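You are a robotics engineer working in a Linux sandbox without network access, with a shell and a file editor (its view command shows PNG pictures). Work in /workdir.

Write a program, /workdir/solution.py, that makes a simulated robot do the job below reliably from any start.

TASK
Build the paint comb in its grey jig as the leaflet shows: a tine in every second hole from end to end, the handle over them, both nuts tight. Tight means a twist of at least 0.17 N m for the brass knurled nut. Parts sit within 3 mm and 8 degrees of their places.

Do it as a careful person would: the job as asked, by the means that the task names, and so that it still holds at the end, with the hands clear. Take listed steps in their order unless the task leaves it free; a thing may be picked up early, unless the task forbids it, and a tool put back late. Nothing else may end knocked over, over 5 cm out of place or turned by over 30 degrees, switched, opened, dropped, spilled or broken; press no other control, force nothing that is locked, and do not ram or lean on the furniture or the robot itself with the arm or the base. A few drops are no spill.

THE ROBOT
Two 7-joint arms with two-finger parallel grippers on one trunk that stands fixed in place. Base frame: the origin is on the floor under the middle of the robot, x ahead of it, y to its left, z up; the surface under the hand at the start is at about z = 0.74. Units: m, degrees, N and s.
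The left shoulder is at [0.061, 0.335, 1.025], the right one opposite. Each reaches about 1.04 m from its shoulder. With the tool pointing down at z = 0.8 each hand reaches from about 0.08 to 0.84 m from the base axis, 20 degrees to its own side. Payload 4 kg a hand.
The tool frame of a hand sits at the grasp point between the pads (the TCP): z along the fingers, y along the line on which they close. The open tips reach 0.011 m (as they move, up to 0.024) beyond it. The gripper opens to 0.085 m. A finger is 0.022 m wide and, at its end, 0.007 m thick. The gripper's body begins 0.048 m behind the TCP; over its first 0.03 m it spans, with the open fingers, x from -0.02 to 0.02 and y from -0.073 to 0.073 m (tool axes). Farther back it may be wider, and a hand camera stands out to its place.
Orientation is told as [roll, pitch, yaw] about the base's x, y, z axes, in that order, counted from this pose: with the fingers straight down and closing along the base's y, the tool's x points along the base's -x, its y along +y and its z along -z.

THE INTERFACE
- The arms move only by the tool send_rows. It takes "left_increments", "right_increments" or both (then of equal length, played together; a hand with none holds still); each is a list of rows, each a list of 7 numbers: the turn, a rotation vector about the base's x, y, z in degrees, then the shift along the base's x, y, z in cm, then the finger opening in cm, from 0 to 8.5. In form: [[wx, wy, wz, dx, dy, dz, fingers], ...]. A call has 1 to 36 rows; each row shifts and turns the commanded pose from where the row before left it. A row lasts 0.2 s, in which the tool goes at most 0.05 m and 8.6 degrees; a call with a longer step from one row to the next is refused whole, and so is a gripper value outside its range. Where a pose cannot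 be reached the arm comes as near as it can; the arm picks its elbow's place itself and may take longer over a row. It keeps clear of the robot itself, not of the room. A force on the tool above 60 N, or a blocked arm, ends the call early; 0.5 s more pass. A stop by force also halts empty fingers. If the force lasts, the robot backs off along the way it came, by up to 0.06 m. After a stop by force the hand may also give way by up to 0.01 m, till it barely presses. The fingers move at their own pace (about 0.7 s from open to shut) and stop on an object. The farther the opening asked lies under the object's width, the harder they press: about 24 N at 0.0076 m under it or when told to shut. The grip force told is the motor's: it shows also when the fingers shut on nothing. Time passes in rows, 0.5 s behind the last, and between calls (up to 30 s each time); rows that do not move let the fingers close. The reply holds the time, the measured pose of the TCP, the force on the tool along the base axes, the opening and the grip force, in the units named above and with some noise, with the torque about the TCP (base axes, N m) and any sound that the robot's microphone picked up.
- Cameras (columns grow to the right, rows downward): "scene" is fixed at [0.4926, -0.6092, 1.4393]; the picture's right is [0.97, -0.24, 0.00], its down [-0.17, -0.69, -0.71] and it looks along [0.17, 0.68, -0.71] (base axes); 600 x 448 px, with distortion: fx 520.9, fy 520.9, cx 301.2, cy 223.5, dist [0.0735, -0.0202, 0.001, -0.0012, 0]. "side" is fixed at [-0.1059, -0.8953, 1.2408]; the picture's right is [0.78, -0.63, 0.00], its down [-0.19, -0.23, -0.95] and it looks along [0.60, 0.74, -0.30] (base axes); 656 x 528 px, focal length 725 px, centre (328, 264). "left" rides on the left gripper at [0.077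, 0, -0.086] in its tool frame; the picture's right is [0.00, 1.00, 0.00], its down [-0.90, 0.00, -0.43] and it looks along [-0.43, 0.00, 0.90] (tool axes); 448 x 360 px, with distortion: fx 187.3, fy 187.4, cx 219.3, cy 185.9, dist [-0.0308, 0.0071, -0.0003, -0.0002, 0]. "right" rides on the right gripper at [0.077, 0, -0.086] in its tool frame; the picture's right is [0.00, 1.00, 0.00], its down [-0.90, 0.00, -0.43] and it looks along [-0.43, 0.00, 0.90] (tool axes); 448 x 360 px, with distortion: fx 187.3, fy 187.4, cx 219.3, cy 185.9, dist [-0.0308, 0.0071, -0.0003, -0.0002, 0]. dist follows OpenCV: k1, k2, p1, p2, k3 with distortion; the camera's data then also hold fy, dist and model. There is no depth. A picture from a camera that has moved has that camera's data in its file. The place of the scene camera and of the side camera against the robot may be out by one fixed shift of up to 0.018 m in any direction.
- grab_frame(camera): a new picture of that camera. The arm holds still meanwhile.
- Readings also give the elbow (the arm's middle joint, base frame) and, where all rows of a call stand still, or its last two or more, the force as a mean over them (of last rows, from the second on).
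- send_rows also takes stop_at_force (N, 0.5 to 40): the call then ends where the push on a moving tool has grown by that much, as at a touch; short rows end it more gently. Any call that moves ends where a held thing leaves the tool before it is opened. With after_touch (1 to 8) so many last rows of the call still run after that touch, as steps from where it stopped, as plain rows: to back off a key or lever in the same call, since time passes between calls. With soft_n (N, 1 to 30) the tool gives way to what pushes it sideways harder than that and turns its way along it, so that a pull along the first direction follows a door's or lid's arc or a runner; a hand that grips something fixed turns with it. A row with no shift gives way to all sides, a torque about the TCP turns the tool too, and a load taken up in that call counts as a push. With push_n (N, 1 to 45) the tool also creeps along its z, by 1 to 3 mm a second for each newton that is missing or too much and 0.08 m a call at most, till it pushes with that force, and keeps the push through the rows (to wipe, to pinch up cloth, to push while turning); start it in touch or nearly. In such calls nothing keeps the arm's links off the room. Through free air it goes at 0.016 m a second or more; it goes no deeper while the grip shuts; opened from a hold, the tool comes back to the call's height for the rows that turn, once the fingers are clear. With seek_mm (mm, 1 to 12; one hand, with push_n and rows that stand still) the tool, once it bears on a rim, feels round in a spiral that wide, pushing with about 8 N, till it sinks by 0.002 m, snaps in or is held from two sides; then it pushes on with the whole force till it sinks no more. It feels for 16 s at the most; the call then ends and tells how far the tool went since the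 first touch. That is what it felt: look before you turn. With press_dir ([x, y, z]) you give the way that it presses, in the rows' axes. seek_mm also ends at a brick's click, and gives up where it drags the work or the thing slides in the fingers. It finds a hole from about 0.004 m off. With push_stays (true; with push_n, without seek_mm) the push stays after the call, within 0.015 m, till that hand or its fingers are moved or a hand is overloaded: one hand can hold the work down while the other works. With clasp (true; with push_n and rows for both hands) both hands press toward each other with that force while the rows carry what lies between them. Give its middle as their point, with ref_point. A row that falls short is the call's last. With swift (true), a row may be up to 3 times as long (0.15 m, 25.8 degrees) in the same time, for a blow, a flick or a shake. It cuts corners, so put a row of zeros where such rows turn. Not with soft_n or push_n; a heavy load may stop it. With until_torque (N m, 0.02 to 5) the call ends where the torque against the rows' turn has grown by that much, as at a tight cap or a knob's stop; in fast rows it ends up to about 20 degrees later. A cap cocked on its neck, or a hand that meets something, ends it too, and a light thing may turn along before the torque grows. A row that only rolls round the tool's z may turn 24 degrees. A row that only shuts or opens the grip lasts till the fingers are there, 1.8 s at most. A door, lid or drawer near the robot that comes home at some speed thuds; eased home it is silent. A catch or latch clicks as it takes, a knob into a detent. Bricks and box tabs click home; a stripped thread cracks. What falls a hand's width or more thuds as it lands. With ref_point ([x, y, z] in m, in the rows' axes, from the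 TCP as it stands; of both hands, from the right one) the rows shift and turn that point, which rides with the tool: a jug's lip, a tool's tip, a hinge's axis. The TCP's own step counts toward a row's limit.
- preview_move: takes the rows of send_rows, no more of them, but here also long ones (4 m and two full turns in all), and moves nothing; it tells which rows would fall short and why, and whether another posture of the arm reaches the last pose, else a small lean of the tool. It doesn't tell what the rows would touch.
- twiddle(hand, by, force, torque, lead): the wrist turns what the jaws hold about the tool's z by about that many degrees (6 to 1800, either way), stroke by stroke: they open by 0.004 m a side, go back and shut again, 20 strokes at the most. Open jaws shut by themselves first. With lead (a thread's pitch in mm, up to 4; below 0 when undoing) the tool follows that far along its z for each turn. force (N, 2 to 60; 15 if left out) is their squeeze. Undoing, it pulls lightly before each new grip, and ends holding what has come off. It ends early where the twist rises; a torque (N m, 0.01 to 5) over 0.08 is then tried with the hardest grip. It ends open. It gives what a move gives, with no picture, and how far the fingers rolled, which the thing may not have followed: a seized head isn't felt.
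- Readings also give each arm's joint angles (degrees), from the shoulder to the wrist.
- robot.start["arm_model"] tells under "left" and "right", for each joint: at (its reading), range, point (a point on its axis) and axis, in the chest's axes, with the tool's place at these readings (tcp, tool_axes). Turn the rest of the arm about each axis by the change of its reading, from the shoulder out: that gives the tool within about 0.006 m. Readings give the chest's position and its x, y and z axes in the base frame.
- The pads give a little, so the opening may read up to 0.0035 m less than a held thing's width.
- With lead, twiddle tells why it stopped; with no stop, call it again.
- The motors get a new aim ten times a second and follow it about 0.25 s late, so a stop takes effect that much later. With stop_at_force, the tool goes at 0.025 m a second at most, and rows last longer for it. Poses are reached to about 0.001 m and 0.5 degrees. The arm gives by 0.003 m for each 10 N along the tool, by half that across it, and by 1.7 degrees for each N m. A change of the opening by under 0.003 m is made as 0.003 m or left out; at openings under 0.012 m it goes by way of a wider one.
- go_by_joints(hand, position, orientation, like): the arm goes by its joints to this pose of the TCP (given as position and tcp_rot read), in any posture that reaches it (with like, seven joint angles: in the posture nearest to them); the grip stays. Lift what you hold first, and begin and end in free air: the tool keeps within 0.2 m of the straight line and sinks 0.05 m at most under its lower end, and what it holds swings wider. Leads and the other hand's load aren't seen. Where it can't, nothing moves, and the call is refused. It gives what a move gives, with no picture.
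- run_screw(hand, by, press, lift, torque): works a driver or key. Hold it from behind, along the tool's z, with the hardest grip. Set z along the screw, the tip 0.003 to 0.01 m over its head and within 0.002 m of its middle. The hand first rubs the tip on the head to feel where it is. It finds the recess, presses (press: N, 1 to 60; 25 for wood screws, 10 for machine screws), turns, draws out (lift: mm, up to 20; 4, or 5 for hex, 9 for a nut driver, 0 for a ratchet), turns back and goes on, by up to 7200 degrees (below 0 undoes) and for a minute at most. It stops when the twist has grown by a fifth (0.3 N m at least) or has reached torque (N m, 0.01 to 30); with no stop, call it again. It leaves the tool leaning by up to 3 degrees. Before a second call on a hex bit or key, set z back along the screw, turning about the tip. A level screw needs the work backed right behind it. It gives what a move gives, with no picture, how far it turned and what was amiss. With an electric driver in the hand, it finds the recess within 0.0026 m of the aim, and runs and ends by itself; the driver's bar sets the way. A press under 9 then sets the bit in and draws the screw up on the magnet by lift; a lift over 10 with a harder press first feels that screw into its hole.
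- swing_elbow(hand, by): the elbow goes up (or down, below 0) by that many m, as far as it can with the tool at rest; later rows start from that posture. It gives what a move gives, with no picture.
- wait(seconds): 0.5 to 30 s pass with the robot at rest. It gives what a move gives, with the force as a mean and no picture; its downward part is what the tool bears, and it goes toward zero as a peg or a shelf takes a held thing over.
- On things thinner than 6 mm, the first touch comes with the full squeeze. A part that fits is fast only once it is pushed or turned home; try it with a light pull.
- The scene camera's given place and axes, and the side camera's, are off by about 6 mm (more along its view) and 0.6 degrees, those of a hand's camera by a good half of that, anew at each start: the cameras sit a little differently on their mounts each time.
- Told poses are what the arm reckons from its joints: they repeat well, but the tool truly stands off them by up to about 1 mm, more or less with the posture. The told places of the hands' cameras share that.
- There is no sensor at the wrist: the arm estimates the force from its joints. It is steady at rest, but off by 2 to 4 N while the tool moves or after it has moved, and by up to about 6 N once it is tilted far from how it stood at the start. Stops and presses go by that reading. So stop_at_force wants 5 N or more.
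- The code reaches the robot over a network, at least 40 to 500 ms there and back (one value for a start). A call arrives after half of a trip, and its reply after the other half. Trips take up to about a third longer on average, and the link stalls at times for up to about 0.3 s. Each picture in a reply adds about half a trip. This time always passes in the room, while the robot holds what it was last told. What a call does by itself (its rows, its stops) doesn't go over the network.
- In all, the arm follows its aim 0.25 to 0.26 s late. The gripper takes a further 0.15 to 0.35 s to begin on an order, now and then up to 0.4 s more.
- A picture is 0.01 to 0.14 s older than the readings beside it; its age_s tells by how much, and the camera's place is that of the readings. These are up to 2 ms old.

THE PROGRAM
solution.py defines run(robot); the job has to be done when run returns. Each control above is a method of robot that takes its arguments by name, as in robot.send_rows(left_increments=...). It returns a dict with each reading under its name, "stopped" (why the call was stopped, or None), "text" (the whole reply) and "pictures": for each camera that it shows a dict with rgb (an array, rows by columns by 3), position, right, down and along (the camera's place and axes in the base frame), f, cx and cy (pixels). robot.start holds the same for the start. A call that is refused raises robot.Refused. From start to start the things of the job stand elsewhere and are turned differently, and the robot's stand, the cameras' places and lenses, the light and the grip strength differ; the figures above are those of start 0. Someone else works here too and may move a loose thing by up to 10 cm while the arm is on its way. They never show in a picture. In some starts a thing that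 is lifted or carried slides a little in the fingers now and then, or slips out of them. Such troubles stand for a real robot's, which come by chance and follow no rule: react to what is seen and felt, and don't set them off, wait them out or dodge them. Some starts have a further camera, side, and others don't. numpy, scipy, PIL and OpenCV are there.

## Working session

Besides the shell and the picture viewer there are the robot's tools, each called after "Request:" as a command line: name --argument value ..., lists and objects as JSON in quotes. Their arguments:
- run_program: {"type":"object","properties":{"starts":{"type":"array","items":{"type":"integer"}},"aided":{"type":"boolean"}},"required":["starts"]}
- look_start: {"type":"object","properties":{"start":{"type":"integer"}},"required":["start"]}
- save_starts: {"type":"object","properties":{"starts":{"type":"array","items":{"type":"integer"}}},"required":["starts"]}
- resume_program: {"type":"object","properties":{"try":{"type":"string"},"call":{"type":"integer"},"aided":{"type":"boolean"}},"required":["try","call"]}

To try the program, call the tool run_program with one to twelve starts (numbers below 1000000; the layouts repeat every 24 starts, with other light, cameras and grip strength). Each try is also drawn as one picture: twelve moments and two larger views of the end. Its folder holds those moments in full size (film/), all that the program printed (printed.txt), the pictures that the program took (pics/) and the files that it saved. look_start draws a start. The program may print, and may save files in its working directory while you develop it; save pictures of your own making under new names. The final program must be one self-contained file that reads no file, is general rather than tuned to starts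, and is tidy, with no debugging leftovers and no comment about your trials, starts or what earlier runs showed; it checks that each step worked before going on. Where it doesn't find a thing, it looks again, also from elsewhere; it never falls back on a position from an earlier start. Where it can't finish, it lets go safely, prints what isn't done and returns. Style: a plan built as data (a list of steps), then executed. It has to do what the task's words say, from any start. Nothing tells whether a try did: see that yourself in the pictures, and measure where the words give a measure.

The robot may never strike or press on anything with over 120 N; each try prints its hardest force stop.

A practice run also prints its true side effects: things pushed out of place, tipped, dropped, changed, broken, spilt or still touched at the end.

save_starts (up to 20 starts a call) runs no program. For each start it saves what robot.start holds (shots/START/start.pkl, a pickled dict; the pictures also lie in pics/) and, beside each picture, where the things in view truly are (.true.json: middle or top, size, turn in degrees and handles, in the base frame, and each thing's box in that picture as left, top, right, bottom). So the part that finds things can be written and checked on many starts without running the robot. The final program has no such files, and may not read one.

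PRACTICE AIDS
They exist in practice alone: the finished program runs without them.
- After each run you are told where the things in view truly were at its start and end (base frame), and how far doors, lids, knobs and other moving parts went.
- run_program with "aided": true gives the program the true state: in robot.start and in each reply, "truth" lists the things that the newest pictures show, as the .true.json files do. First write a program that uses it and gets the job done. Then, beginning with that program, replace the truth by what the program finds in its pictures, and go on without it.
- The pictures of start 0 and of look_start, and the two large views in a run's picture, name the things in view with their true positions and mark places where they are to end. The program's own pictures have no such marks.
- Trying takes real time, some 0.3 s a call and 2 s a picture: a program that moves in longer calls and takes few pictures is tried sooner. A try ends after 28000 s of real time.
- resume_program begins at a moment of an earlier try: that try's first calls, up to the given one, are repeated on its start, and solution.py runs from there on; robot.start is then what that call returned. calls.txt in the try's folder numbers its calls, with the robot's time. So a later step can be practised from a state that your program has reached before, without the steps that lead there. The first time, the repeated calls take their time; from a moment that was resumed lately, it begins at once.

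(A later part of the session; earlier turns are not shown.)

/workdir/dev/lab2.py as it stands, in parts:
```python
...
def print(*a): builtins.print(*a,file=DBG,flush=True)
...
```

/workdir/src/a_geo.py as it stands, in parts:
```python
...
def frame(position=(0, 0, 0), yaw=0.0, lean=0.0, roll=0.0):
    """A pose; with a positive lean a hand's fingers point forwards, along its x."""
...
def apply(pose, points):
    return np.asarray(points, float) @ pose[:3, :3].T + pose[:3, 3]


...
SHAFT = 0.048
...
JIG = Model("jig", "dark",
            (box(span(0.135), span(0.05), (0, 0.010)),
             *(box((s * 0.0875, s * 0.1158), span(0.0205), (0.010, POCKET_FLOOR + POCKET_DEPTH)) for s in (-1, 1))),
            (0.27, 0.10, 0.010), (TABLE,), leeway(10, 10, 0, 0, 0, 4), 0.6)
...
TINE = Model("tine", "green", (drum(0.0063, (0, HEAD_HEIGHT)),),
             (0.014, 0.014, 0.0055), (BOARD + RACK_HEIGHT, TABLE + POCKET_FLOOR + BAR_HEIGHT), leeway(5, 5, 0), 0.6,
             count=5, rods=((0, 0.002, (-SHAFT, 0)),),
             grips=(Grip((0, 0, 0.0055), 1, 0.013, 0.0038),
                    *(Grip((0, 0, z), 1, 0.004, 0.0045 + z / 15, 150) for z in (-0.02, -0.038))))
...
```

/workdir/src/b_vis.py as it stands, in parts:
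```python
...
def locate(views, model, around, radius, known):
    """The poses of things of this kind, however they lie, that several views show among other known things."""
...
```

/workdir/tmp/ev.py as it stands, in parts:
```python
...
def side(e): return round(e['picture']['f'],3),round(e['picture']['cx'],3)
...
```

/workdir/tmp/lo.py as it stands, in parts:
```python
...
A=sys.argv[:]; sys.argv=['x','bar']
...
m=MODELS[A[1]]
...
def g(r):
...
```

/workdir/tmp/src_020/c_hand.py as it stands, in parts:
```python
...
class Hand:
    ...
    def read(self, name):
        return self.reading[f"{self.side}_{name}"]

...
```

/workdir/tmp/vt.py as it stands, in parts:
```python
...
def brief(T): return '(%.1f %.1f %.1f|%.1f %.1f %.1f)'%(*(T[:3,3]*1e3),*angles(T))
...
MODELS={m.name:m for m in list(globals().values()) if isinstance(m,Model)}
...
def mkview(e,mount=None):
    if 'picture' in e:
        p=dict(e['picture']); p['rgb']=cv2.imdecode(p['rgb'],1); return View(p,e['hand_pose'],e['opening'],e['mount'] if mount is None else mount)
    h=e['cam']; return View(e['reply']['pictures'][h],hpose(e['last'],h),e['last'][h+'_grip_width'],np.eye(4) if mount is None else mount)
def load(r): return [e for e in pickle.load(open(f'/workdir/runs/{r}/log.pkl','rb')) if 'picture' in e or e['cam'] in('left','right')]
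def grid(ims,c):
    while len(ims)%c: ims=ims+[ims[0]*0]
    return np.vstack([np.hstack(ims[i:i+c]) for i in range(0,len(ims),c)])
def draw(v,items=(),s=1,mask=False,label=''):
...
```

```bash
cd /workdir && cat build.py dev/dbg.py dev/droplab.py tmp/lo.py tmp/recal.py tmp/ed.py tmp/d.sh tmp/sv.py tmp/vt.py tmp/q.py tmp/truth.py; ls tmp tmp/mounts runs
```

```text
"""build.py final | dev [stop=N] [resume=RUN:STEP]"""
import sys,pickle,glob
src=''.join(open(f).read() for f in sorted(glob.glob('/workdir/src/[a-z]_*.py')))
opt=dict(a.split('=') for a in sys.argv[2:])
if sys.argv[1]=='final':
    out=''.join(l for l in src.splitlines(True) if '#DBG' not in l)
else:
    res=None
    if 'resume' in opt:
        r,k=opt['resume'].split(':'); res=pickle.load(open(f'/workdir/runs/{r}/ckpt.pkl','rb'))[int(k)]; print('resume at call',res[1])
    out=src+open('/workdir/dev/dbg.py').read()+f"RESUME={res!r}\nSTOP_AT={opt.get('stop',99)}\n"+(open(opt['extra']).read() if 'extra' in opt else '')
open('/workdir/solution.py','w').write(out); compile(out,'solution.py','exec'); print(len(out.splitlines()),'lines')


# ---- development wrapper
import pickle, base64, traceback, time as _time
_DBG=open('debug.txt','w'); _LOG=[]; _CK={}; _S={'t':0,'calls':0,'step':''}
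_MODELS={m.name:m for m in globals().values() if isinstance(m,Model)}
def brief(T): return '(%.1f %.1f %.1f|%.1f %.1f %.1f)'%(*(T[:3,3]*1e3),*angles(T))
def trace(*a): print('%6.1f #%d'%(_S['t'],_S['calls']),*[str(x).replace("'",'').replace('np.float64','') for x in a],file=_DBG,flush=True)
def trace_call(h,n,o):
    r=h.reading; extra=[l[:150] for l in r['text'].split('\n') if not l.startswith(('left','right','chest','t:'))]
    now=np.r_[h.pose[:3,3],angles(h.pose)]; e=now-h.aim; e[3]=wrap(e[3]); e[:3]*=1e3
    trace('  ',h.side[0],n,brief(h.pose),'e[%s]'%' '.join('%.1f'%x for x in e),'F',r.get(h.side+'_mean force',h.read('ft_force')),'Tz',h.read('torque')[2],'w',h.read('grip_width'),h.read('grasp_force'),'j7',h.read('joint angles')[6],o.get('stop_at_force',''),extra or '')
def remember_view(picture,hand_pose,opening,mount):
    p=dict(picture); p['rgb']=cv2.imencode('.png',np.ascontiguousarray(p['rgb']))[1]
    items=[]; _LOG.append(dict(t=_S['t'],call=_S['calls'],step=_S['step'],picture=p,hand_pose=hand_pose,opening=opening,mount=mount,items=items,truth=_S.get('truth')))
    trace('   view',len(_LOG)-1); return items
class _Pk(pickle.Pickler):
    def persistent_id(s,o): return ('m',o.name) if isinstance(o,Model) else None
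class _Un(pickle.Unpickler):
    def persistent_load(s,p): return _MODELS[p[1]]
def _state(job):
    import io; f=io.BytesIO()
    _Pk(f).dump(dict(job={k:v for k,v in vars(job).items() if k not in('robot','hands','hand')},hand=job.hand and job.hand.side,hands={s:{k:v for k,v in vars(h).items() if k not in('robot','reading')}|{'reading':{k:v for k,v in h.reading.items() if k not in('pictures','truth')}} for s,h in job.hands.items()}))
    return f.getvalue()
def checkpoint(job,number,name):
    if RESUME and number<RESUME[0]: return False
    if number>=STOP_AT: return False
    if RESUME and number==RESUME[0]:
        import io; st=_Un(io.BytesIO(base64.b64decode(RESUME[2]))).load(); vars(job).update(st['job']); job.hand=job.hands.get(st['hand']); _S['calls']=RESUME[1]
        for s,h in job.hands.items(): vars(h).update(st['hands'][s])
    _S['step']=name; _CK[number]=(number,_S['calls'],base64.b64encode(_state(job)).decode()); trace('STEP',number,name)
    return True
class _Robot:
    def __init__(s,r): s._r=r; s.start=r.start; s.Refused=r.Refused
    def __getattr__(s,k):
        def call(**kw):
            _S['calls']+=1; r=getattr(s._r,k)(**kw); _S['t']=r.get('t',_S['t']); _S['truth']=r.get('truth',_S.get('truth')); return r
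        return call
_run=run
def run(robot):
    try: _run(_Robot(robot))
    except Exception: trace(traceback.format_exc()); raise
    finally:
        for e in _LOG: e['items']=[(m.name,*r) for m,*r in e['items']]
        pickle.dump(_LOG,open('log.pkl','wb')); pickle.dump(_CK,open('ckpt.pkl','wb'))
_LAYOUTS={0: [0.628, 0.05, 0.578, 0.228], 1: [0.678, 0.15, 0.661, 0.422], 2: [0.678, 0.15, 0.68, 0.403], 3: [0.624, 0.044, 0.611, 0.322], 4: [0.728, 0.1, 0.736, 0.282], 5: [0.668, 0.065, 0.632, 0.348], 6: [0.629, 0.077, 0.612, 0.292], 7: [0.728, 0.1, 0.73, 0.299], 8: [0.684, 0.16, 0.671, 0.466], 9: [0.678, 0.25, 0.65, 0.486], 10: [0.677, 0.07, 0.615, 0.375], 11: [0.678, 0.1, 0.678, 0.377], 12: [0.628, 0.1, 0.578, 0.334], 13: [0.628, 0.05, 0.567, 0.324], 14: [0.678, 0.15, 0.679, 0.423], 15: [0.678, 0.15, 0.675, 0.554], 16: [0.628, 0.15, 0.568, 0.411], 17: [0.628, 0.25, 0.563, 0.54], 18: [0.678, 0.05, 0.625, 0.311], 19: [0.628, 0.2, 0.594, 0.397], 20: [0.678, 0.2, 0.685, 0.404], 21: [0.628, 0.15, 0.647, 0.327], 22: [0.674, 0.17, 0.676, 0.446], 23: [0.728, 0.15, 0.684, 0.381]}
def layout_id(robot):
    T=robot.start['truth']; T=T['things'] if isinstance(T,dict) else T
    j=[t for t in T if 'jig' in t['name']][0]['centre'][:2]+[t for t in T if 'drilled' in t['name']][0]['centre'][:2]
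    return min(_LAYOUTS,key=lambda s:np.abs(np.array(_LAYOUTS[s])-j).sum())
def show_truth(job,*names):
    T=job.robot.grab_frame(camera='scene').get('truth') or []
    trace('TRUTH',[(t['name'].split()[-1],t['centre'],t['yaw'],t['tilt']) for t in T if t['name'].split()[-1] in names and 'board' not in t['name']])

def drop_one(job, model, seat, k):
    rng=np.random.default_rng(_S['lay']*100+k)
    keep=[p.copy() for p in job.loose[model]]
    hand=job.pick(model, job.work@seat); at=hand.pose@hand.held
    job.loose[model]=[p for p in keep if apart(p,at)>0.02]
    goal=job.work@seat; turn=job.stance(hand,model,goal,inverse(hand.held),ENTRY[model]+.01,job.obstacles(model,goal))[1]
    end=raised(goal@turn@inverse(hand.held),ENTRY[model]+.038)
    here=frame(hand.aim[:3],*hand.aim[3:]); rows=[]
    for p in (raised(here,max(.93-here[2,3],0)),raised(end,max(.93-end[2,3],0)),end): rows+=hand.rows_to(hand.nearest(p),keep_in_reach=True)
    rows=[list(r) for r in rows+hand.still(2)]; n=int(rng.integers(0,len(rows)-1)) if rng.random()<.6 else len(rows)-1
    for r in rows[n:]: r[6]=100*model.width+2
    hand.load=None; hand.opening=model.width+.02; hand.send(rows); hand.resync(2.0)
    trace('DROP',model.name,'row',n,'of',len(rows),brief(here),brief(end))
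    job.robot.wait(seconds=2)
    mid=here[:3,3]+(end[:3,3]-here[:3,3])*min(1,(n+1)/len(rows)*1.1)
    for tw,h in((-110,.97),(0,.95),(110,.95)):
        hand.travel(frame((*mid[:2],h),hand.free_yaw(mid)+tw),.085); hand.look()
    hand.travel(frame((.42,.35*hand.outwards+.1,1.02),hand.free_yaw(np.array([.42,.35*hand.outwards]))+60*hand.winding)) if k in(4,6,7) else None
    show_truth(job,model.name)
_run2=run
def run(robot):
    _S['lay']=layout_id(robot)
    if _S['lay'] in (2,6,9,12,15,18):
        PLAN[7:]=[('drop tine',drop_one,TINE,shift(*BAR.holes[2*k]),k) for k in range(5)]+[('drop nut',drop_one,NUT,nut_seat(STUD_PLACES[k],.006),5+k) for k in range(2)]+[('drop handle',drop_one,HANDLE,shift(z=BAR_HEIGHT),7)]
    _run2(robot)
# lo.py model : locate() on groups of logged views against truth
import sys
A=sys.argv[:]; sys.argv=['x','bar']
exec(open('/workdir/tmp/ev.py').read().split("if __name__")[0])
m=MODELS[A[1]]
def truth_at(E,n): 
    T={}
    for e in E:
        for t in e['truth'] or []:
            if t['name']==NAME[n]: T[tuple(np.round(np.array(t['centre'])/.008))]=t
    return list(T.values())
def centre(m,p): return apply(p,(0,0,{'tine':-.0185,'nut':.0055,'bar':.0235,'handle':.0222}[m.name]))
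def groups(L):
    if A[3]=='drop':
        K=[i for i,e in enumerate(L) if e['step'].startswith('drop') and e['opening']>.08 and .94<e['hand_pose'][2,3]<.98]
        return [K[i:i+3] for i in range(0,len(K)-2,3)]
    return [[i for i,e in enumerate(L) if e['step']==f'check the {A[3]} camera' and e['hand_pose'][2,3]<.96][-4:]]
def g(r):
    L=load(r); M={side(e):e['mount'] for e in L}; out=[]; done=set()
    if os.path.exists(f'/workdir/tmp/mounts/{r}.pkl'): M.update(pickle.load(open(f'/workdir/tmp/mounts/{r}.pkl','rb')))
    for G in groups(L):
        E=[L[i] for i in G]; V=[mkview(e,M[side(e)]) for e in E]
        if not V: continue
        known=[(JIG,tpose(JIG,t)) for t in truth_at(L,'jig')[:1]]+[(BAR,tpose(BAR,t)) for t in truth_at(E,'bar') if m is not BAR and t['tilt']==0]
        around=frame(np.mean([e['hand_pose'][:3,3] for e in E],0)); t0=time.time(); V[0].items=[]
        locate(V,m,around,.17,known); dt=time.time()-t0; its=[(p,float(q)) for _,p,q in V[0].items]; T=truth_at(E,m.name); o=[]
        for t in T:
            if np.abs(np.array(t['centre'][:2])-around[:2,3]).max()>.15: continue
            c=min(its,key=lambda x:np.linalg.norm(centre(m,x[0])-t['centre']),default=None)
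            d=(centre(m,c[0])-t['centre'])*1e3 if c else np.ones(3)*99
            easy=t['tilt']==0 and np.abs(d).max()<2.5 and c[1]>m.least_score+.1 and tilt(c[0])<3
            if not easy: o.append(f"[t{t['tilt']} "+(f"{tilt(c[0]):.0f} {np.round(d).astype(int)} {c[1]:.2f}]" if np.abs(d).max()<70 else f"MISS{t['centre'][:2]}]"))
        o+=[f"false{brief(p)}{q:.2f}" for p,q in its if q>m.least_score-.1 and all(np.linalg.norm(centre(m,p)-t['centre'])>.07 for t in T)]
        if o or len(A)>4: out.append(f"{r[9:]}:{G[0]} {dt:.1f}s "+' '.join(o))
    return out
for o in sum(Pool(2).map(g,[os.path.basename(p) for p in sorted(glob.glob('/workdir/runs/'+A[2]))]),[]): print(o)
import sys
A=sys.argv[:]; sys.argv=['x','bar']
exec(open('/workdir/tmp/ev.py').read().split("if __name__")[0])
def marks_of(m): return [(0,0,m.plan[2])] if m.is_round else np.linspace(m.holes[0],m.holes[-1],3)
def cal(r):
    L=load(r); out=[]; M={}
    for sd,models in(('right',(TINE,NUT)),('left',(BAR,HANDLE))):
        E=[e for e in L if e['step']==f'check the {sd} camera' and e['hand_pose'][2,3]<.96][:4]
        if len(E)<4: continue
        res={}
        for m in models:
            T=[tpose(m,t) for t in E[0]['truth'] if t['name']==NAME[m.name] and t['tilt']==0]
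            if not T: continue
            S=[]
            for e in E:
                v=mkview(e,np.eye(4))
                for p in find(v,m,T[0],.3,guesses=[]):
                    k=int(np.argmin([apart(p,t) for t in T]))
                    if apart(p,T[k])<.022: S.append((v,k,v.project(apply(aligned(p,T[k]),marks_of(m)))))
            if len(S)<3: continue
            res[m.name]=adjust_mount(T,leeway(20,20,.5,0,.2,5),marks_of(m),S)+(len(S),T)
            if m is models[0]: M[side(E[0])]=res[m.name][0]
        for n,(mo,th,miss,ns,T) in res.items(): out.append(f"{r[4:]:8s}{n:7s}{ns:3d} {brief(mo)} miss {miss:.2f} err {np.mean([a[:2,3]-b[:2,3] for a,b in zip(th,T)],0)*1e3}")
    pickle.dump(M,open(f'/workdir/tmp/mounts/{r}.pkl','wb')); return out
R=[os.path.basename(p) for p in sorted(glob.glob('/workdir/runs/'+A[1]))]
for o in sum(Pool(2).map(cal,R),[]):
    if any(n in o for n in A[2].split(',')): print(o)
def sub(f,a,b):
    f='/workdir/src/'+{'a':'a_geo','b':'b_vis','c':'c_hand','d':'d_job','e':'e_plan'}.get(f,f)+'.py'
    s=open(f).read(); assert s.count(a)==1,(f,a,s.count(a)); open(f,'w').write(s.replace(a,b))
#!/bin/bash
# d.sh run from-pattern [n] : trace without view lines
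grep -v '   view ' /workdir/runs/$1/debug.txt | sed -n "/$2/,\$p" | head -${3:-40} | sed 's/-0\.0\b/0/g; s/\b0\.0\b/0/g; s/[(]\([0-9.]*\)[)])/\1)/g; s/  */ /g' | cut -c1-${4:-200}
# sv.py cols scale run:views ...   (views: a,b,c or a-b)
exec(open('/workdir/tmp/vt.py').read())
ims=[]
for a in sys.argv[3:]:
    r,vs=a.split(':'); L=load(r); idx=[]
    for p in vs.split(','):
        idx+=list(range(int(p.split('-')[0]),int(p.split('-')[1])+1)) if '-' in p[1:] else [int(p)]
    for i in idx:
        if i<len(L): e=L[i]; ims.append(draw(mkview(e),[it for it in e['items'] if float(it[2][:4])>.3],float(sys.argv[2]),label=f"{r[-7:]} v{i} t{e['t']:.0f}"))
cv2.imwrite('/workdir/tmp/a.png',grid(ims,int(sys.argv[1])))
import sys,glob,pickle,time
exec(''.join(open(f).read() for f in sorted(glob.glob('/workdir/src/[a-z]_*.py'))))
def trace(*a): pass
def brief(T): return '(%.1f %.1f %.1f|%.1f %.1f %.1f)'%(*(T[:3,3]*1e3),*angles(T))
def remember_view(*a): return []
MODELS={m.name:m for m in list(globals().values()) if isinstance(m,Model)}
np.set_printoptions(precision=2,suppress=True,linewidth=190)
def hpose(st,h): r=st[h+'_tcp_rot']; return frame(st[h+'_position'],r[2],-r[1],r[0])
def mkview(e,mount=None):
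    if 'picture' in e:
        p=dict(e['picture']); p['rgb']=cv2.imdecode(p['rgb'],1); return View(p,e['hand_pose'],e['opening'],e['mount'] if mount is None else mount)
    h=e['cam']; return View(e['reply']['pictures'][h],hpose(e['last'],h),e['last'][h+'_grip_width'],np.eye(4) if mount is None else mount)
def load(r): return [e for e in pickle.load(open(f'/workdir/runs/{r}/log.pkl','rb')) if 'picture' in e or e['cam'] in('left','right')]
def grid(ims,c):
    while len(ims)%c: ims=ims+[ims[0]*0]
    return np.vstack([np.hstack(ims[i:i+c]) for i in range(0,len(ims),c)])
def draw(v,items=(),s=1,mask=False,label=''):
    im=cv2.resize(np.clip(v.rgb[:,:,::-1],0,255).astype(np.uint8),None,fx=s,fy=s,interpolation=cv2.INTER_CUBIC).copy()
    if mask:
        o=cv2.resize(v.open,None,fx=s,fy=s,interpolation=cv2.INTER_NEAREST); im[cv2.morphologyEx(o,cv2.MORPH_GRADIENT,np.ones((2,2)))>0]=(255,0,255)
    for m,T,*t in items:
        m=MODELS.get(m,m); P,_=outline(v,m,T)
        for q in (v.project(apply(T,np.vstack([P,np.reshape(m.holes,(-1,3))])))+.5)*s-.5: cv2.circle(im,tuple(np.round(q).astype(int).tolist()),0,(0,0,255),-1)
        if t: cv2.putText(im,t[0],tuple((v.project(T[:3,3])*s+6).astype(int).tolist()),0,.4,(255,0,0),1)
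    cv2.putText(im,label,(4,16),0,.55,(0,0,255),1)
    return im
def truths(e,n): return [t for t in e['reply'].get('truth',[]) if t['name'].endswith(n)]
import pickle,sys
L=pickle.load(open(f'/workdir/runs/{sys.argv[1]}/log.pkl','rb')); last=None
for i,e in enumerate(L):
    T=[(t['centre'],t['size'],t['yaw'],t['tilt'],t['foot_top_z']) for t in e['truth'] or [] if t['name'].endswith(sys.argv[2])]
    if T and T!=last and float(sys.argv[3])<=e['t']<=float(sys.argv[4]): print(i,round(e['t']),*T); last=T
import pickle, json, numpy as np
def layout(s):
    s%=24
    T={}
    for c in ('scene','left','right','side'):
        try: L=json.load(open(f'/workdir/shots/{s}/pics/000_{c}.true.json'))['things']
        except FileNotFoundError: continue
        for t in L: T[(t['name'],tuple(t['centre']))]=t
    o={}
    for t in T.values(): o.setdefault({'grey comb jig':'jig','drilled comb bar':'bar','green-headed tine':'tine','teal comb handle':'handle','brass knurled nut':'nut','comb tine board':'tboard','comb bar board':'bboard','comb leaflet':'leaflet'}[t['name']],[]).append(t)
    return o
runs:
003_start2
004_start1
005_start1
006_start1
007_start1
008_start1
009_start1
010_start1
011_start1
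012_start16
012_start21
012_start4
013_start24
013_start27
013_start29
013_start30
013_start32
013_start33
013_start38
013_start41
013_start42
013_start46
013_start47
013_start52
014_start1
015_start1
016_start0
016_start1
017_start0
017_start1
017_start3
017_start5
018_start0
018_start1
018_start10
018_start12
018_start13
018_start15
018_start2
018_start3
018_start5
018_start6
018_start7
018_start9
019_start1
019_start3
020_start1
020_start12
020_start14
020_start15
020_start18
020_start2
020_start30
020_start7
020_start8
020_start9

tmp:
a.png
b.png
c.png
cal1.py
col.py
col2.py
d.sh
ed.py
ev.py
geo.py
j1.py
jv.py
lo.py
m005.npy
m1.npy
m1.py
m2.py
mR24.npy
mR27.npy
mR29.npy
mR30.npy
mR32.npy
mR33.npy
mR38.npy
mR41.npy
mR46.npy
mR47.npy
mR52.npy
mont.py
mounts
ov.py
ov2.py
plan.py
q.py
r2.py
r3.py
reach.py
reach2.py
recal.py
rect.py
res.py
scene0.png
scene1.png
scene2.png
scene3.png
sheet.py
src_018
src_020
sv.py
t1.py
t2.py
t3.py
t4.py
t5.py
truth.py
tv.py
vt.py
w1.py

tmp/mounts:
018_start0.pkl
018_start1.pkl
018_start10.pkl
018_start12.pkl
018_start13.pkl
018_start15.pkl
018_start2.pkl
018_start3.pkl
018_start5.pkl
018_start6.pkl
018_start7.pkl
018_start9.pkl
020_start1.pkl
020_start12.pkl
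020_start14.pkl
020_start15.pkl
020_start18.pkl
020_start2.pkl
020_start30.pkl
020_start7.pkl
020_start8.pkl
020_start9.pkl
```

```bash
cd /workdir && cat tmp/ev.py tmp/tv.py; ls runs/020_start2 runs/020_start2/film | head -40; python -c "
import pickle
L=pickle.load(open('runs/020_start2/log.pkl','rb')); print(len(L)); print(L[10]['truth'][:3])"
```

```text
# ev.py model runs-glob [v] : finder against truth on logged views
exec(open('/workdir/tmp/vt.py').read())
import os; from multiprocessing import Pool
cv2.setNumThreads(1)
NAME={'jig':'grey comb jig','bar':'drilled comb bar','handle':'teal comb handle','tine':'green-headed tine','nut':'brass knurled nut'}
def tpose(m,t): return frame((*t['centre'][:2],t['foot_top_z'][0]+(SHAFT if m is TINE else 0)),t['yaw'])
def side(e): return round(e['picture']['f'],3),round(e['picture']['cx'],3)
def views(r):
    L=load(r); M={side(e):e['mount'] for e in L}; seen=set()
    if os.path.exists(f'/workdir/tmp/mounts/{r}.pkl'): M.update(pickle.load(open(f'/workdir/tmp/mounts/{r}.pkl','rb')))
    for i,e in enumerate(L):
        key=(*np.round(e['hand_pose'][:3,3]/.015),round(angles(e['hand_pose'])[0]/10),round(e['opening']*200))
        if key in seen or not e['truth'] or np.allclose(M[side(e)],np.eye(4)): continue
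        seen.add(key); v=mkview(e,M[side(e)]); held=None
        if e['items'] and e['items'][0][0] in MODELS and apart(e['items'][0][1],e['hand_pose'])<.03 and abs(e['opening']-MODELS[e['items'][0][0]].width)<.002:
            held=MODELS[e['items'][0][0]]; v.hide(held.placed(e['items'][0][1]))
        if sys.argv[1]=='jig':
            for t in e['truth']:
                if t['name']==NAME['bar'] and t['tilt']==0 and held is not BAR: v.hide(BAR.placed(tpose(BAR,t)))
        yield i,e,v,held
def one(r):
    m=MODELS[sys.argv[1]]; out=[]
    for i,e,v,held in views(r):
        if held is m: continue
        T=[tpose(m,t) for t in e['truth'] if t['name']==NAME[m.name] and t['tilt']==0]
        for J in T[:1]:
            vis=v.shows(v.project(apply(J,[(x,0,m.plan[2]) for x in np.linspace(-m.plan[0]/2,m.plan[0]/2,9)]))); d=apply(v.to_camera,J[:3,3])
            if vis.mean()<.6 or not(vis[0] and vis[-1]) or apart(J,v.camera)>.33: continue
            v.items=[]; t0=time.time(); rg=np.random.default_rng(i); S=find(v,m,J@shift(.02,.03),.2,J[2,3],guesses=[J@nudge(rg.normal(size=6)*leeway(6,6,0,0,0,2))] if os.environ.get('P') else []); dt=time.time()-t0
            its=sorted(v.items,key=lambda x:-float(x[2])); good=[x for x in its if apart(x[1],J)<.008]; bad=[x for x in its if min(apart(x[1],K) for K in T)>=.008]
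            o=inverse(J)@aligned(good[0][1],J) if good else np.eye(4)*np.nan
            out.append((r,i,np.linalg.norm(d),apart(J,v.camera),float(good[0][2]) if good else 0,float(bad[0][2]) if bad else 0,*(o[:3,3]*1e3),*(angles(o)[:2] if good else (np.nan,np.nan)),dt))
    return out
if __name__=='__main__':
    R=[os.path.basename(p) for p in sorted(glob.glob('/workdir/runs/'+sys.argv[2]))]
    O=sum(Pool(2).map(one,R),[]); A=np.array([o[2:] for o in O]); m=MODELS[sys.argv[1]]
    for lo,hi in((0,.2),(.2,.3),(.3,.6)):
        B=A[(A[:,0]>=lo)&(A[:,0]<hi)]
        if len(B): print(f'd {lo}-{hi} n={len(B)} score p10/50',np.percentile(B[:,2],[10,50]),'miss',(B[:,2]<m.least_score).sum(),'false',(B[:,3]>m.least_score).sum(),'|err| p50',np.nanmedian(abs(B[:,4:9]),0),'p90',np.nanpercentile(abs(B[:,4:9]),90,0),'t%.2f'%B[:,9].mean())
    bad=[o for o in O if o[4]<m.least_score or o[5]>m.least_score or (max(abs(o[6]),abs(o[7]))>2.5 and o[3]<.15)]
    for o in bad[:int(sys.argv[3]) if len(sys.argv)>3 else 0]: print(o[0],o[1],np.array(o[2:11]))
# tv.py tint cols run:view ...
import sys
A=sys.argv[:]; sys.argv=['x','jig']
exec(open('/workdir/tmp/ev.py').read().split("if __name__")[0])
ims=[]
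for a in A[3:]:
    r,k=a.split(':'); e=load(r)[int(k)]; v=mkview(e)
    ims+=[draw(v,label=a),cv2.cvtColor((v.tints[A[1]]*255*(.3+.7*v.open)).astype(np.uint8),cv2.COLOR_GRAY2BGR)]
cv2.imwrite('/workdir/tmp/a.png',grid(ims,int(A[2])))
runs/020_start2:
calls.txt
ckpt.pkl
debug.txt
film
film.png
log.pkl
pics
printed.txt
solution.py

runs/020_start2/film:
00_0s.png
01_26s.png
02_53s.png
03_76s.png
04_100s.png
05_125s.png
06_161s.png
07_192s.png
08_240s.png
09_310s.png
10_369s.png
11_440s.png
100
[{'name': 'grey comb jig', 'centre': [0.678, 0.15, 0.77], 'size': [0.27, 0.1, 0.061], 'yaw': -90.0, 'tilt': 0, 'foot_top_z': [0.74, 0.801]}, {'name': 'drilled comb bar', 'centre': [0.68, 0.403, 0.772], 'size': [0.22, 0.028, 0.047], 'yaw': -10.0, 'tilt': 0, 'foot_top_z': [0.749, 0.796]}, {'name': 'green-headed tine', 'centre': [0.58, -0.132, 0.78], 'size': [0.013, 0.013, 0.059], 'yaw': -90.0, 'tilt': 0, 'foot_top_z': [0.751, 0.81]}]
```

View /workdir/start0/pics/000_scene.png

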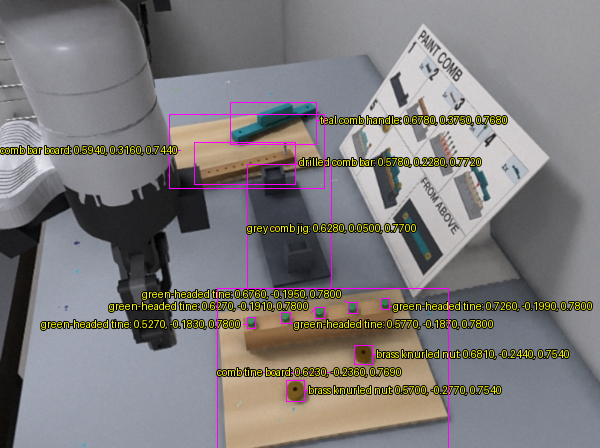

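```bash
cd /workdir && time python tmp/lo.py tine '020*' drop 2>&1 | cut -c1-260
```

```text
12:23 0.8s [t84 86 [-1  0  0] 0.80]
12:35 1.0s [t84 72 [-5  0 -1] 0.54] [t99 104 [ 0  2 -8] 0.56]
12:41 0.8s [t84 98 [-3 -2  3] 0.63] [t0 20 [-10  -2  -8] 0.39] [t99 87 [-1  2 -3] 0.72] [t96 115 [ 1  4 -1] 0.69] [t0 4 [ 0 -1 -7] 0.61]
12:47 0.6s [t84 82 [ -2  -1 -15] 0.80] [t99 89 [  0   3 -13] 0.64] [t96 117 [1 1 0] 0.67] [t0 0 [-2 -1 -8] 0.49]
15:28 1.0s [t84 86 [-1 -1  1] 0.85] [t0 0 [-50  -2   1] 1.00]
15:34 0.3s [t84 70 [-1 -1 -9] 0.87] [t84 80 [ 0  0 -6] 0.79]
15:40 0.4s [t84 68 [-1  1 -8] 0.96] [t84 73 [ 1 -2 -5] 0.77]
15:46 0.9s [t84 85 [-1 -5 10] 0.86] [t0 15 [1 1 7] 1.00]
15:52 0.8s [t84 77 [ 0 -2 -3] 0.76] [t84 86 [ 0 -1  0] 0.97]
15:67 0.6s [t84 69 [-2  0 -9] 0.87] [t84 77 [ 1 -1 -6] 0.78] [t0 69 [-27 -30 -42] 0.87] [t84 87 [ 0 -1  0] 0.99]
18:21 0.5s [t104 146 [-4 10 16] 0.76]
18:27 0.9s [t104 123 [-10 -12  35] 0.79]
18:33 0.7s [t84 43 [-19   0  13] 0.47] [t0 0 [-4 -2 20] 0.71]
18:39 0.7s [t0 0 [ 0 -9 22] 0.62] [t0 0 [-7 11 22] 0.59]
18:45 0.7s [t0 0 [-1 -7 21] 0.66] [t84 134 [-14 -11  24] 0.41] [t0 0 [-1 -1 20] 0.80]
18:51 0.7s false(672.1 -10.7 827.8|0.0 0.0 0.0)0.54 false(672.4 53.4 827.9|0.0 0.0 0.0)0.69 false(565.4 99.1 773.9|10.0 82.0 0.0)0.70 false(698.2 191.8 776.4|85.0 62.0 180.0)0.75
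30:21 0.9s [t84 77 [-1  0 -4] 0.90] [t0 0 [0 0 1] 0.67]
30:27 0.4s [t84 60 [ 0  0 -5] 0.71] [t0 0 [ 3 -4  7] 0.37]
30:33 0.5s [t84 59 [ 0  0 -4] 0.67] [t0 0 [ 3 -4  7] 0.37] [t73 71 [ 4 -4 14] 0.74]
30:39 0.8s [t84 77 [-2 -2 -3] 0.79] [t0 0 [-5  0  9] 0.51] [t73 80 [ 3 -1  8] 0.67] [t71 153 [-5 12 28] 0.65] [t0 0 [  5 -10   6] 0.42]
30:45 0.5s [t84 123 [ 1  2 19] 0.61] [t0 0 [-4  2  4] 0.41] [t73 85 [ 3 -2 10] 0.59] [t71 MISS[0.689, 0.049]] [t84 MISS[0.701, 0.092]]
30:51 0.6s [t84 64 [ 0  0 -7] 0.72] [t0 0 [ 5 -4  6] 0.38] [t73 66 [ 4 -3 14] 0.76] [t71 158 [-6 10 46] 0.83]
30:57 0.5s [t84 148 [ 9  3 29] 0.73] [t0 0 [-2 -4 12] 0.38] [t73 62 [ 5 -4 12] 0.76] [t71 MISS[0.689, 0.049]] [t84 MISS[0.701, 0.092]]
30:63 0.7s [t84 76 [ 0 -1 -6] 0.74] [t0 79 [20  1  4] 0.28] [t71 162 [-14  22  31] 0.56] [t84 162 [-26 -21  26] 0.56]
9:21 0.8s [t84 89 [ 1 -1 -1] 0.92]
9:27 0.4s [t84 74 [ 0  1 -3] 0.76]
9:33 0.6s [t84 86 [ 0  0 -1] 0.81]
9:39 0.6s [t84 87 [ 0  0 -1] 0.78]
9:45 0.4s [t84 89 [ 1 -1  2] 0.94] [t84 84 [ 1 -1 -1] 0.97]
real	0m12.580s
user	0m20.855s
sys	0m1.103s
```

```bash
cd /workdir && for r in 020_start*; do :; done; for r in $(ls runs | grep 020_); do echo $r; grep -a ' mount ' runs/$r/debug.txt; done; python - <<'E'
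import pickle,glob,numpy as np
exec(open('/workdir/tmp/vt.py').read())
for f in sorted(glob.glob('/workdir/tmp/mounts/020*')):
    print(f[-14:], [(k,brief(v)) for k,v in pickle.load(open(f,'rb')).items()])
E
```

```text
020_start1
  18.7 #11 mount right (-1.8 -0.5 -1.5|-0.2 0.0 -0.3) 0.11 20
  40.1 #22 mount left (1.0 1.5 4.7|0.2 0.1 -0.3) 0.2 4
020_start12
  18.4 #11 mount right (1.5 3.2 -8.2|-0.2 -0.5 -0.1) 0.12 20
  41.2 #24 mount left (0.3 -1.6 -3.6|0.2 -0.1 -0.3) 0.25 4
020_start14
  18.6 #11 mount right (-1.8 -0.5 5.6|0.2 -0.3 0.2) 0.1 20
  39.5 #22 mount left (0.3 1.7 -0.4|-0.2 -0.1 -0.1) 0.15 4
020_start15
  19.2 #11 mount right (1.0 1.3 -0.2|-0.0 0.0 0.2) 0.15 20
  41.5 #22 mount left (-0.9 1.1 3.8|0.2 -0.2 -0.2) 0.09 4
020_start18
  18.3 #11 mount right (-2.1 -2.8 0.2|0.1 -0.3 0.1) 0.15 20
  37.7 #22 mount left (-0.5 2.6 -0.2|0.3 -0.1 -0.4) 0.1 4
020_start2
  17.2 #11 mount right (1.7 1.3 -1.5|-0.1 0.2 0.1) 0.15 20
  36.6 #22 mount left (-0.8 1.3 2.3|0.1 0.2 -0.3) 0.16 4
020_start30
  18.5 #11 mount right (-3.1 -2.1 4.4|-0.4 0.0 0.0) 0.19 20
  38.3 #22 mount left (1.1 1.5 -10.5|-0.2 -0.0 -0.2) 0.12 4
020_start7
  20.9 #11 mount right (-4.6 -2.4 5.9|-0.4 -0.6 0.0) 0.15 20
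  43.8 #22 mount left (-0.3 2.6 -2.1|0.1 -0.3 -0.2) 0.18 4
020_start8
  17.0 #11 mount right (-1.7 4.9 3.9|0.1 -0.1 0.2) 0.18 20
  53.5 #30 mount left (1.5 -2.2 3.5|0.1 0.0 0.5) 0.18 4
020_start9
  18.5 #11 mount right (-2.1 0.2 -0.5|0.1 -0.0 -0.5) 0.19 20
  39.1 #22 mount left (-0.0 4.2 3.5|-0.1 0.3 -0.3) 0.11 4
020_start1.pkl [((187.3, 219.3), '(1.0 2.0 5.3|-0.0 0.0 -0.2)')]
20_start12.pkl [((187.3, 219.3), '(-0.4 0.2 -2.8|0.0 -0.2 -0.0)')]
20_start14.pkl [((187.3, 219.3), '(0.2 1.7 -0.4|-0.2 -0.1 -0.1)')]
20_start15.pkl [((187.3, 219.3), '(-0.9 1.1 3.8|0.1 -0.2 -0.2)')]
20_start18.pkl [((187.3, 219.3), '(-0.5 2.5 -0.2|0.3 -0.1 -0.4)')]
020_start2.pkl [((187.3, 219.3), '(-1.7 2.0 2.4|0.1 -0.0 -0.2)')]
20_start30.pkl [((187.3, 219.3), '(1.1 1.4 -10.5|-0.2 -0.0 -0.2)')]
020_start7.pkl [((187.3, 219.3), '(-0.2 2.7 -2.1|0.1 -0.3 -0.2)')]
020_start8.pkl [((187.3, 219.3), '(2.1 -3.4 3.2|-0.3 0.1 0.2)')]
020_start9.pkl [((187.3, 219.3), '(0.1 4.2 3.6|-0.1 0.3 -0.3)')]
```

```bash
cd /workdir && cat > tmp/base.py <<'E'
exec(open('/workdir/tmp/vt.py').read())
import os,re; from multiprocessing import Pool
cv2.setNumThreads(1)
NAME={'jig':'grey comb jig','bar':'drilled comb bar','handle':'teal comb handle','tine':'green-headed tine','nut':'brass knurled nut'}
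def tpose(m,t): return frame((*t['centre'][:2],t['foot_top_z'][0]+(SHAFT if m is TINE else 0)),t['yaw'])
def mounts(r):
    M={}
    for sd,v in re.findall(r' mount (\w+) \((.*?)\)',open(f'/workdir/runs/{r}/debug.txt').read()):
        v=[float(x) for x in v.replace('|',' ').split()]; M[sd]=frame(np.array(v[:3])/1e3,*v[3:])
    return M
def loadm(r):
    L=load(r); M=mounts(r)
    for e in L:
        if np.allclose(e['mount'],np.eye(4)): e['mount']=M.get('right' if ('right' in e['step'] or 'tines' in e['step']) else 'left',np.eye(4))
    return L
def runs(g): return [os.path.basename(p) for x in g.split(',') for p in sorted(glob.glob('/workdir/runs/'+x))]
def truth_at(E,n): 
    T={}
    for e in E:
        for t in e['truth'] or []:
            if t['name']==NAME[n]: T[tuple(np.round(np.array(t['centre'])/.008))]=t
    return list(T.values())
def centre(m,p): return apply(p,(0,0,{'tine':-.0185,'nut':.0055,'bar':.0235,'handle':.0222}[m.name]))
E
python - <<'E'
s=open('/workdir/tmp/lo.py').read()
a=s.index('def groups')
s="import sys\nA=sys.argv[:]\nexec(open('/workdir/tmp/base.py').read())\nm=MODELS[A[1]]\n"+s[a:]
s=s.replace("L=load(r); M={side(e):e['mount'] for e in L}; out=[]; done=set()","L=loadm(r); out=[]")
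s=s.replace("    if os.path.exists(f'/workdir/tmp/mounts/{r}.pkl'): M.update(pickle.load(open(f'/workdir/tmp/mounts/{r}.pkl','rb')))\n","")
s=s.replace("mkview(e,M[side(e)])","mkview(e)").replace("[os.path.basename(p) for p in sorted(glob.glob('/workdir/runs/'+A[2]))]","runs(A[2])")
open('/workdir/tmp/lo.py','w').write(s)
E
python tmp/lo.py tine '020*' drop 2>&1 | cut -c1-260; for m in nut handle; do echo $m;  python tmp/lo.py $m '020*' drop 2>&1 | cut -c1-260; done
```

```text
12:23 0.8s [t84 82 [-1  0 -2] 0.72]
12:35 0.8s [t84 94 [-1  2  0] 0.69] [t99 93 [ 0  1 -3] 0.98]
12:41 1.0s [t84 98 [-1 -1  9] 0.83] [t99 95 [-2  3 -2] 0.97] [t96 103 [0 1 2] 0.91]
12:47 0.9s [t84 82 [-2  2 -4] 0.66] [t99 97 [-1  2 -1] 0.97] [t96 98 [1 0 1] 0.99]
15:28 0.9s [t84 65 [ 1  1 -7] 0.90] [t0 0 [-50  -2   1] 1.00]
15:34 0.4s [t84 70 [-1 -1 -9] 0.87] [t84 79 [ 0 -1 -6] 0.78]
15:40 0.4s [t84 76 [-2  0 -5] 0.98] [t84 76 [ 1 -1 -4] 0.74]
15:46 0.7s [t84 98 [-1 -1  5] 0.83]
15:52 0.8s [t84 78 [ 0 -2 -3] 0.77] [t84 88 [ 0 -1  1] 0.97]
15:67 0.5s [t84 68 [-2  0 -8] 0.86] [t84 77 [ 0 -1 -5] 0.81] [t0 68 [-27 -30 -41] 0.86] [t84 86 [ 0 -1 -1] 0.98]
18:21 0.4s [t104 146 [-4 10 16] 0.79]
18:27 0.8s [t104 98 [ 0  0 -3] 0.94]
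18:33 0.6s [t84 81 [ 0 -1 -3] 0.47]
18:45 0.7s [t84 84 [-1 -1 -3] 0.75]
18:51 1.2s false(678.6 -17.5 808.0|0.0 0.0 0.0)0.94 false(678.5 51.8 808.0|0.0 0.0 0.0)1.00 false(558.7 101.0 750.1|-166.0 35.0 180.0)0.76 false(706.7 204.5 748.4|82.0 59.0 180.0)0.94
30:21 1.0s [t84 74 [ 0  0 -6] 0.90] [t0 0 [0 0 1] 0.67]
30:27 0.6s [t84 76 [ 0 -1 -8] 0.91]
30:33 0.8s [t84 69 [ 1 -1 -9] 0.87] [t73 76 [ 2 -4 -3] 1.00]
30:39 0.9s [t84 75 [ 0  0 -7] 0.95] [t73 77 [ 1 -2 -1] 1.00] [t71 67 [ 1  0 -3] 0.96]
30:45 0.6s [t84 76 [ 0  1 -7] 0.96] [t73 72 [ 1 -2 -2] 1.00] [t71 MISS[0.689, 0.049]] [t84 MISS[0.701, 0.092]]
30:51 0.8s [t84 89 [ 2 -2  0] 0.89] [t73 72 [ 2 -2 -4] 0.98] [t71 MISS[0.689, 0.049]]
30:57 0.5s [t84 85 [ 1 -2 -1] 0.86] [t73 78 [ 2 -2  0] 0.94] [t71 MISS[0.689, 0.049]] [t84 MISS[0.701, 0.092]]
30:63 0.7s [t84 76 [ 0 -1 -6] 0.74] [t0 79 [20  1  4] 0.28] [t71 162 [-15  21  32] 0.55] [t84 162 [-27 -22  27] 0.55]
9:21 1.0s [t84 90 [ 1 -1 -1] 0.90]
9:27 0.3s [t84 74 [ 0  2 -2] 0.83]
9:33 0.7s [t84 82 [ 0  0 -3] 0.79]
9:39 0.6s [t84 88 [ 1  0 -1] 0.76]
9:45 0.3s [t84 88 [ 1 -1  1] 0.88] [t84 85 [ 1 -1 -1] 0.97]
nut
15:61 0.8s [t180 0 [0 0 0] 1.00]
15:67 0.1s [t0 MISS[0.678, 0.244]]
18:51 1.9s false(566.2 133.0 740.0|0.0 0.0 0.0)0.82
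30:63 1.1s [t0 MISS[0.55, 0.028]] [t0 MISS[0.709, 0.127]]
handle
15:67 3.3s [t7 7 [ 0 -1  0] 0.95]
```

```bash
cd /workdir && sed -i 's/locate(V,m,around,.17,known)/locate(V,m,around,RAD,known)/; s/\.max()>\.15: continue/.max()>RAD-.02: continue/; s/^m=MODELS\[A\[1\]\]/m=MODELS[A[1]]; RAD=.24/' tmp/lo.py && for a in "tine right" "nut right" "bar left" "handle left"; do set -- $a; echo "== $a"; python tmp/lo.py $1 '018*,020*' $2 2>&1 | cut -c1-200; done
```

```text
== tine right
== nut right
10:1 2.0s false(874.0 -70.2 820.5|-47.0 78.6 -29.7)0.63
15:1 1.9s false(859.0 74.6 787.0|-63.2 79.7 179.8)0.51
8:1 1.5s false(871.7 -10.1 795.6|-49.6 73.1 -17.8)0.54
== bar left
10:7 5.3s [t0 1 [-2 -1  5] 0.79]
12:11 5.1s [t0 5 [ 2  3 12] 0.71]
13:7 5.7s [t0 4 [1 1 0] 0.89]
2:7 3.5s [t0 3 [-1  0  0] 0.93]
7:7 3.1s [t0 3 [-2  2  2] 0.95]
12:7 4.0s [t0 8 [0 2 0] 0.85]
== handle left
0:7 4.2s [t3 3 [-35 -14  -2] 0.26]
10:7 9.2s [t3 2 [-1  1  4] 0.88]
12:11 5.3s [t3 4 [0 1 6] 0.86]
2:7 7.5s [t3 3 [ 1  0 -2] 0.93]
3:8 5.1s [t3 25 [ 0 -2 -3] 0.48]
6:7 11.1s [t3 3 [ 0  1 -1] 0.96]
7:7 7.8s [t3 2 [ 0  0 -3] 0.89]
12:7 5.0s [t3 3 [ 0  0 -1] 0.91]
14:6 2.9s [t3 3 [ 0  1 -1] 0.85]
2:6 8.3s [t3 3 [0 0 0] 0.94]
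30:6 8.8s [t3 3 [-2 -1 -1] 0.88]
7:6 5.1s [t3 3 [-1  0 -2] 0.87]
```

```bash
cd /workdir && cat > tmp/lv.py <<'E'
# lv.py model run:views [radius] [cx,cy]: draw locate() on these views
import sys
A=sys.argv[:]
exec(open('/workdir/tmp/base.py').read())
m=MODELS[A[1]]; ims=[]
def trace(*a): print(*a)
for a in A[2].split('+'):
    r,vs=a.split(':'); L=loadm(r); lo,hi=map(int,vs.split('-')); E=L[lo:hi+1]; V=[mkview(e) for e in E]
    known=[(JIG,tpose(JIG,t)) for t in truth_at(L,'jig')[:1]]
    around=frame(np.mean([e['hand_pose'][:3,3] for e in E],0)); 
    for v in V: v.items=[]
    locate(V,m,around,.24,known); print([(t['centre'],t['yaw'],t['tilt']) for t in truth_at(E,m.name)])
    ims+=[draw(v,V[0].items[:len(V[0].items)],1,label=a) for v in V]
cv2.imwrite('/workdir/tmp/a.png',grid(ims,4))
E
python tmp/lv.py handle 018_start0:7-10+018_start3:8-11; python tmp/lv.py bar 018_start12:11-14 > /dev/null; python tmp/lv.py handle 018_start0:7-10+018_start3:8-11 >/dev/null
```

```text
locate handle [('(642.0 360.5 743.9|-155.9 2.3 -1.0)', np.float64(0.26)), ('(797.5 226.2 855.1|173.2 41.7 -112.8)', np.float64(0.1))]
[([0.678, 0.375, 0.768], -156.0, 3)]
locate handle [('(562.7 490.5 744.4|-134.4 0.6 -24.5)', np.float64(0.48)), ('(644.4 114.7 764.8|108.2 48.3 59.1)', np.float64(0.07)), ('(846.4 241.5 813.6|-12.8 -40.9 -150.7)', np.float64(0.08))]
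[([0.569, 0.486, 0.768], 46.0, 3)]
```

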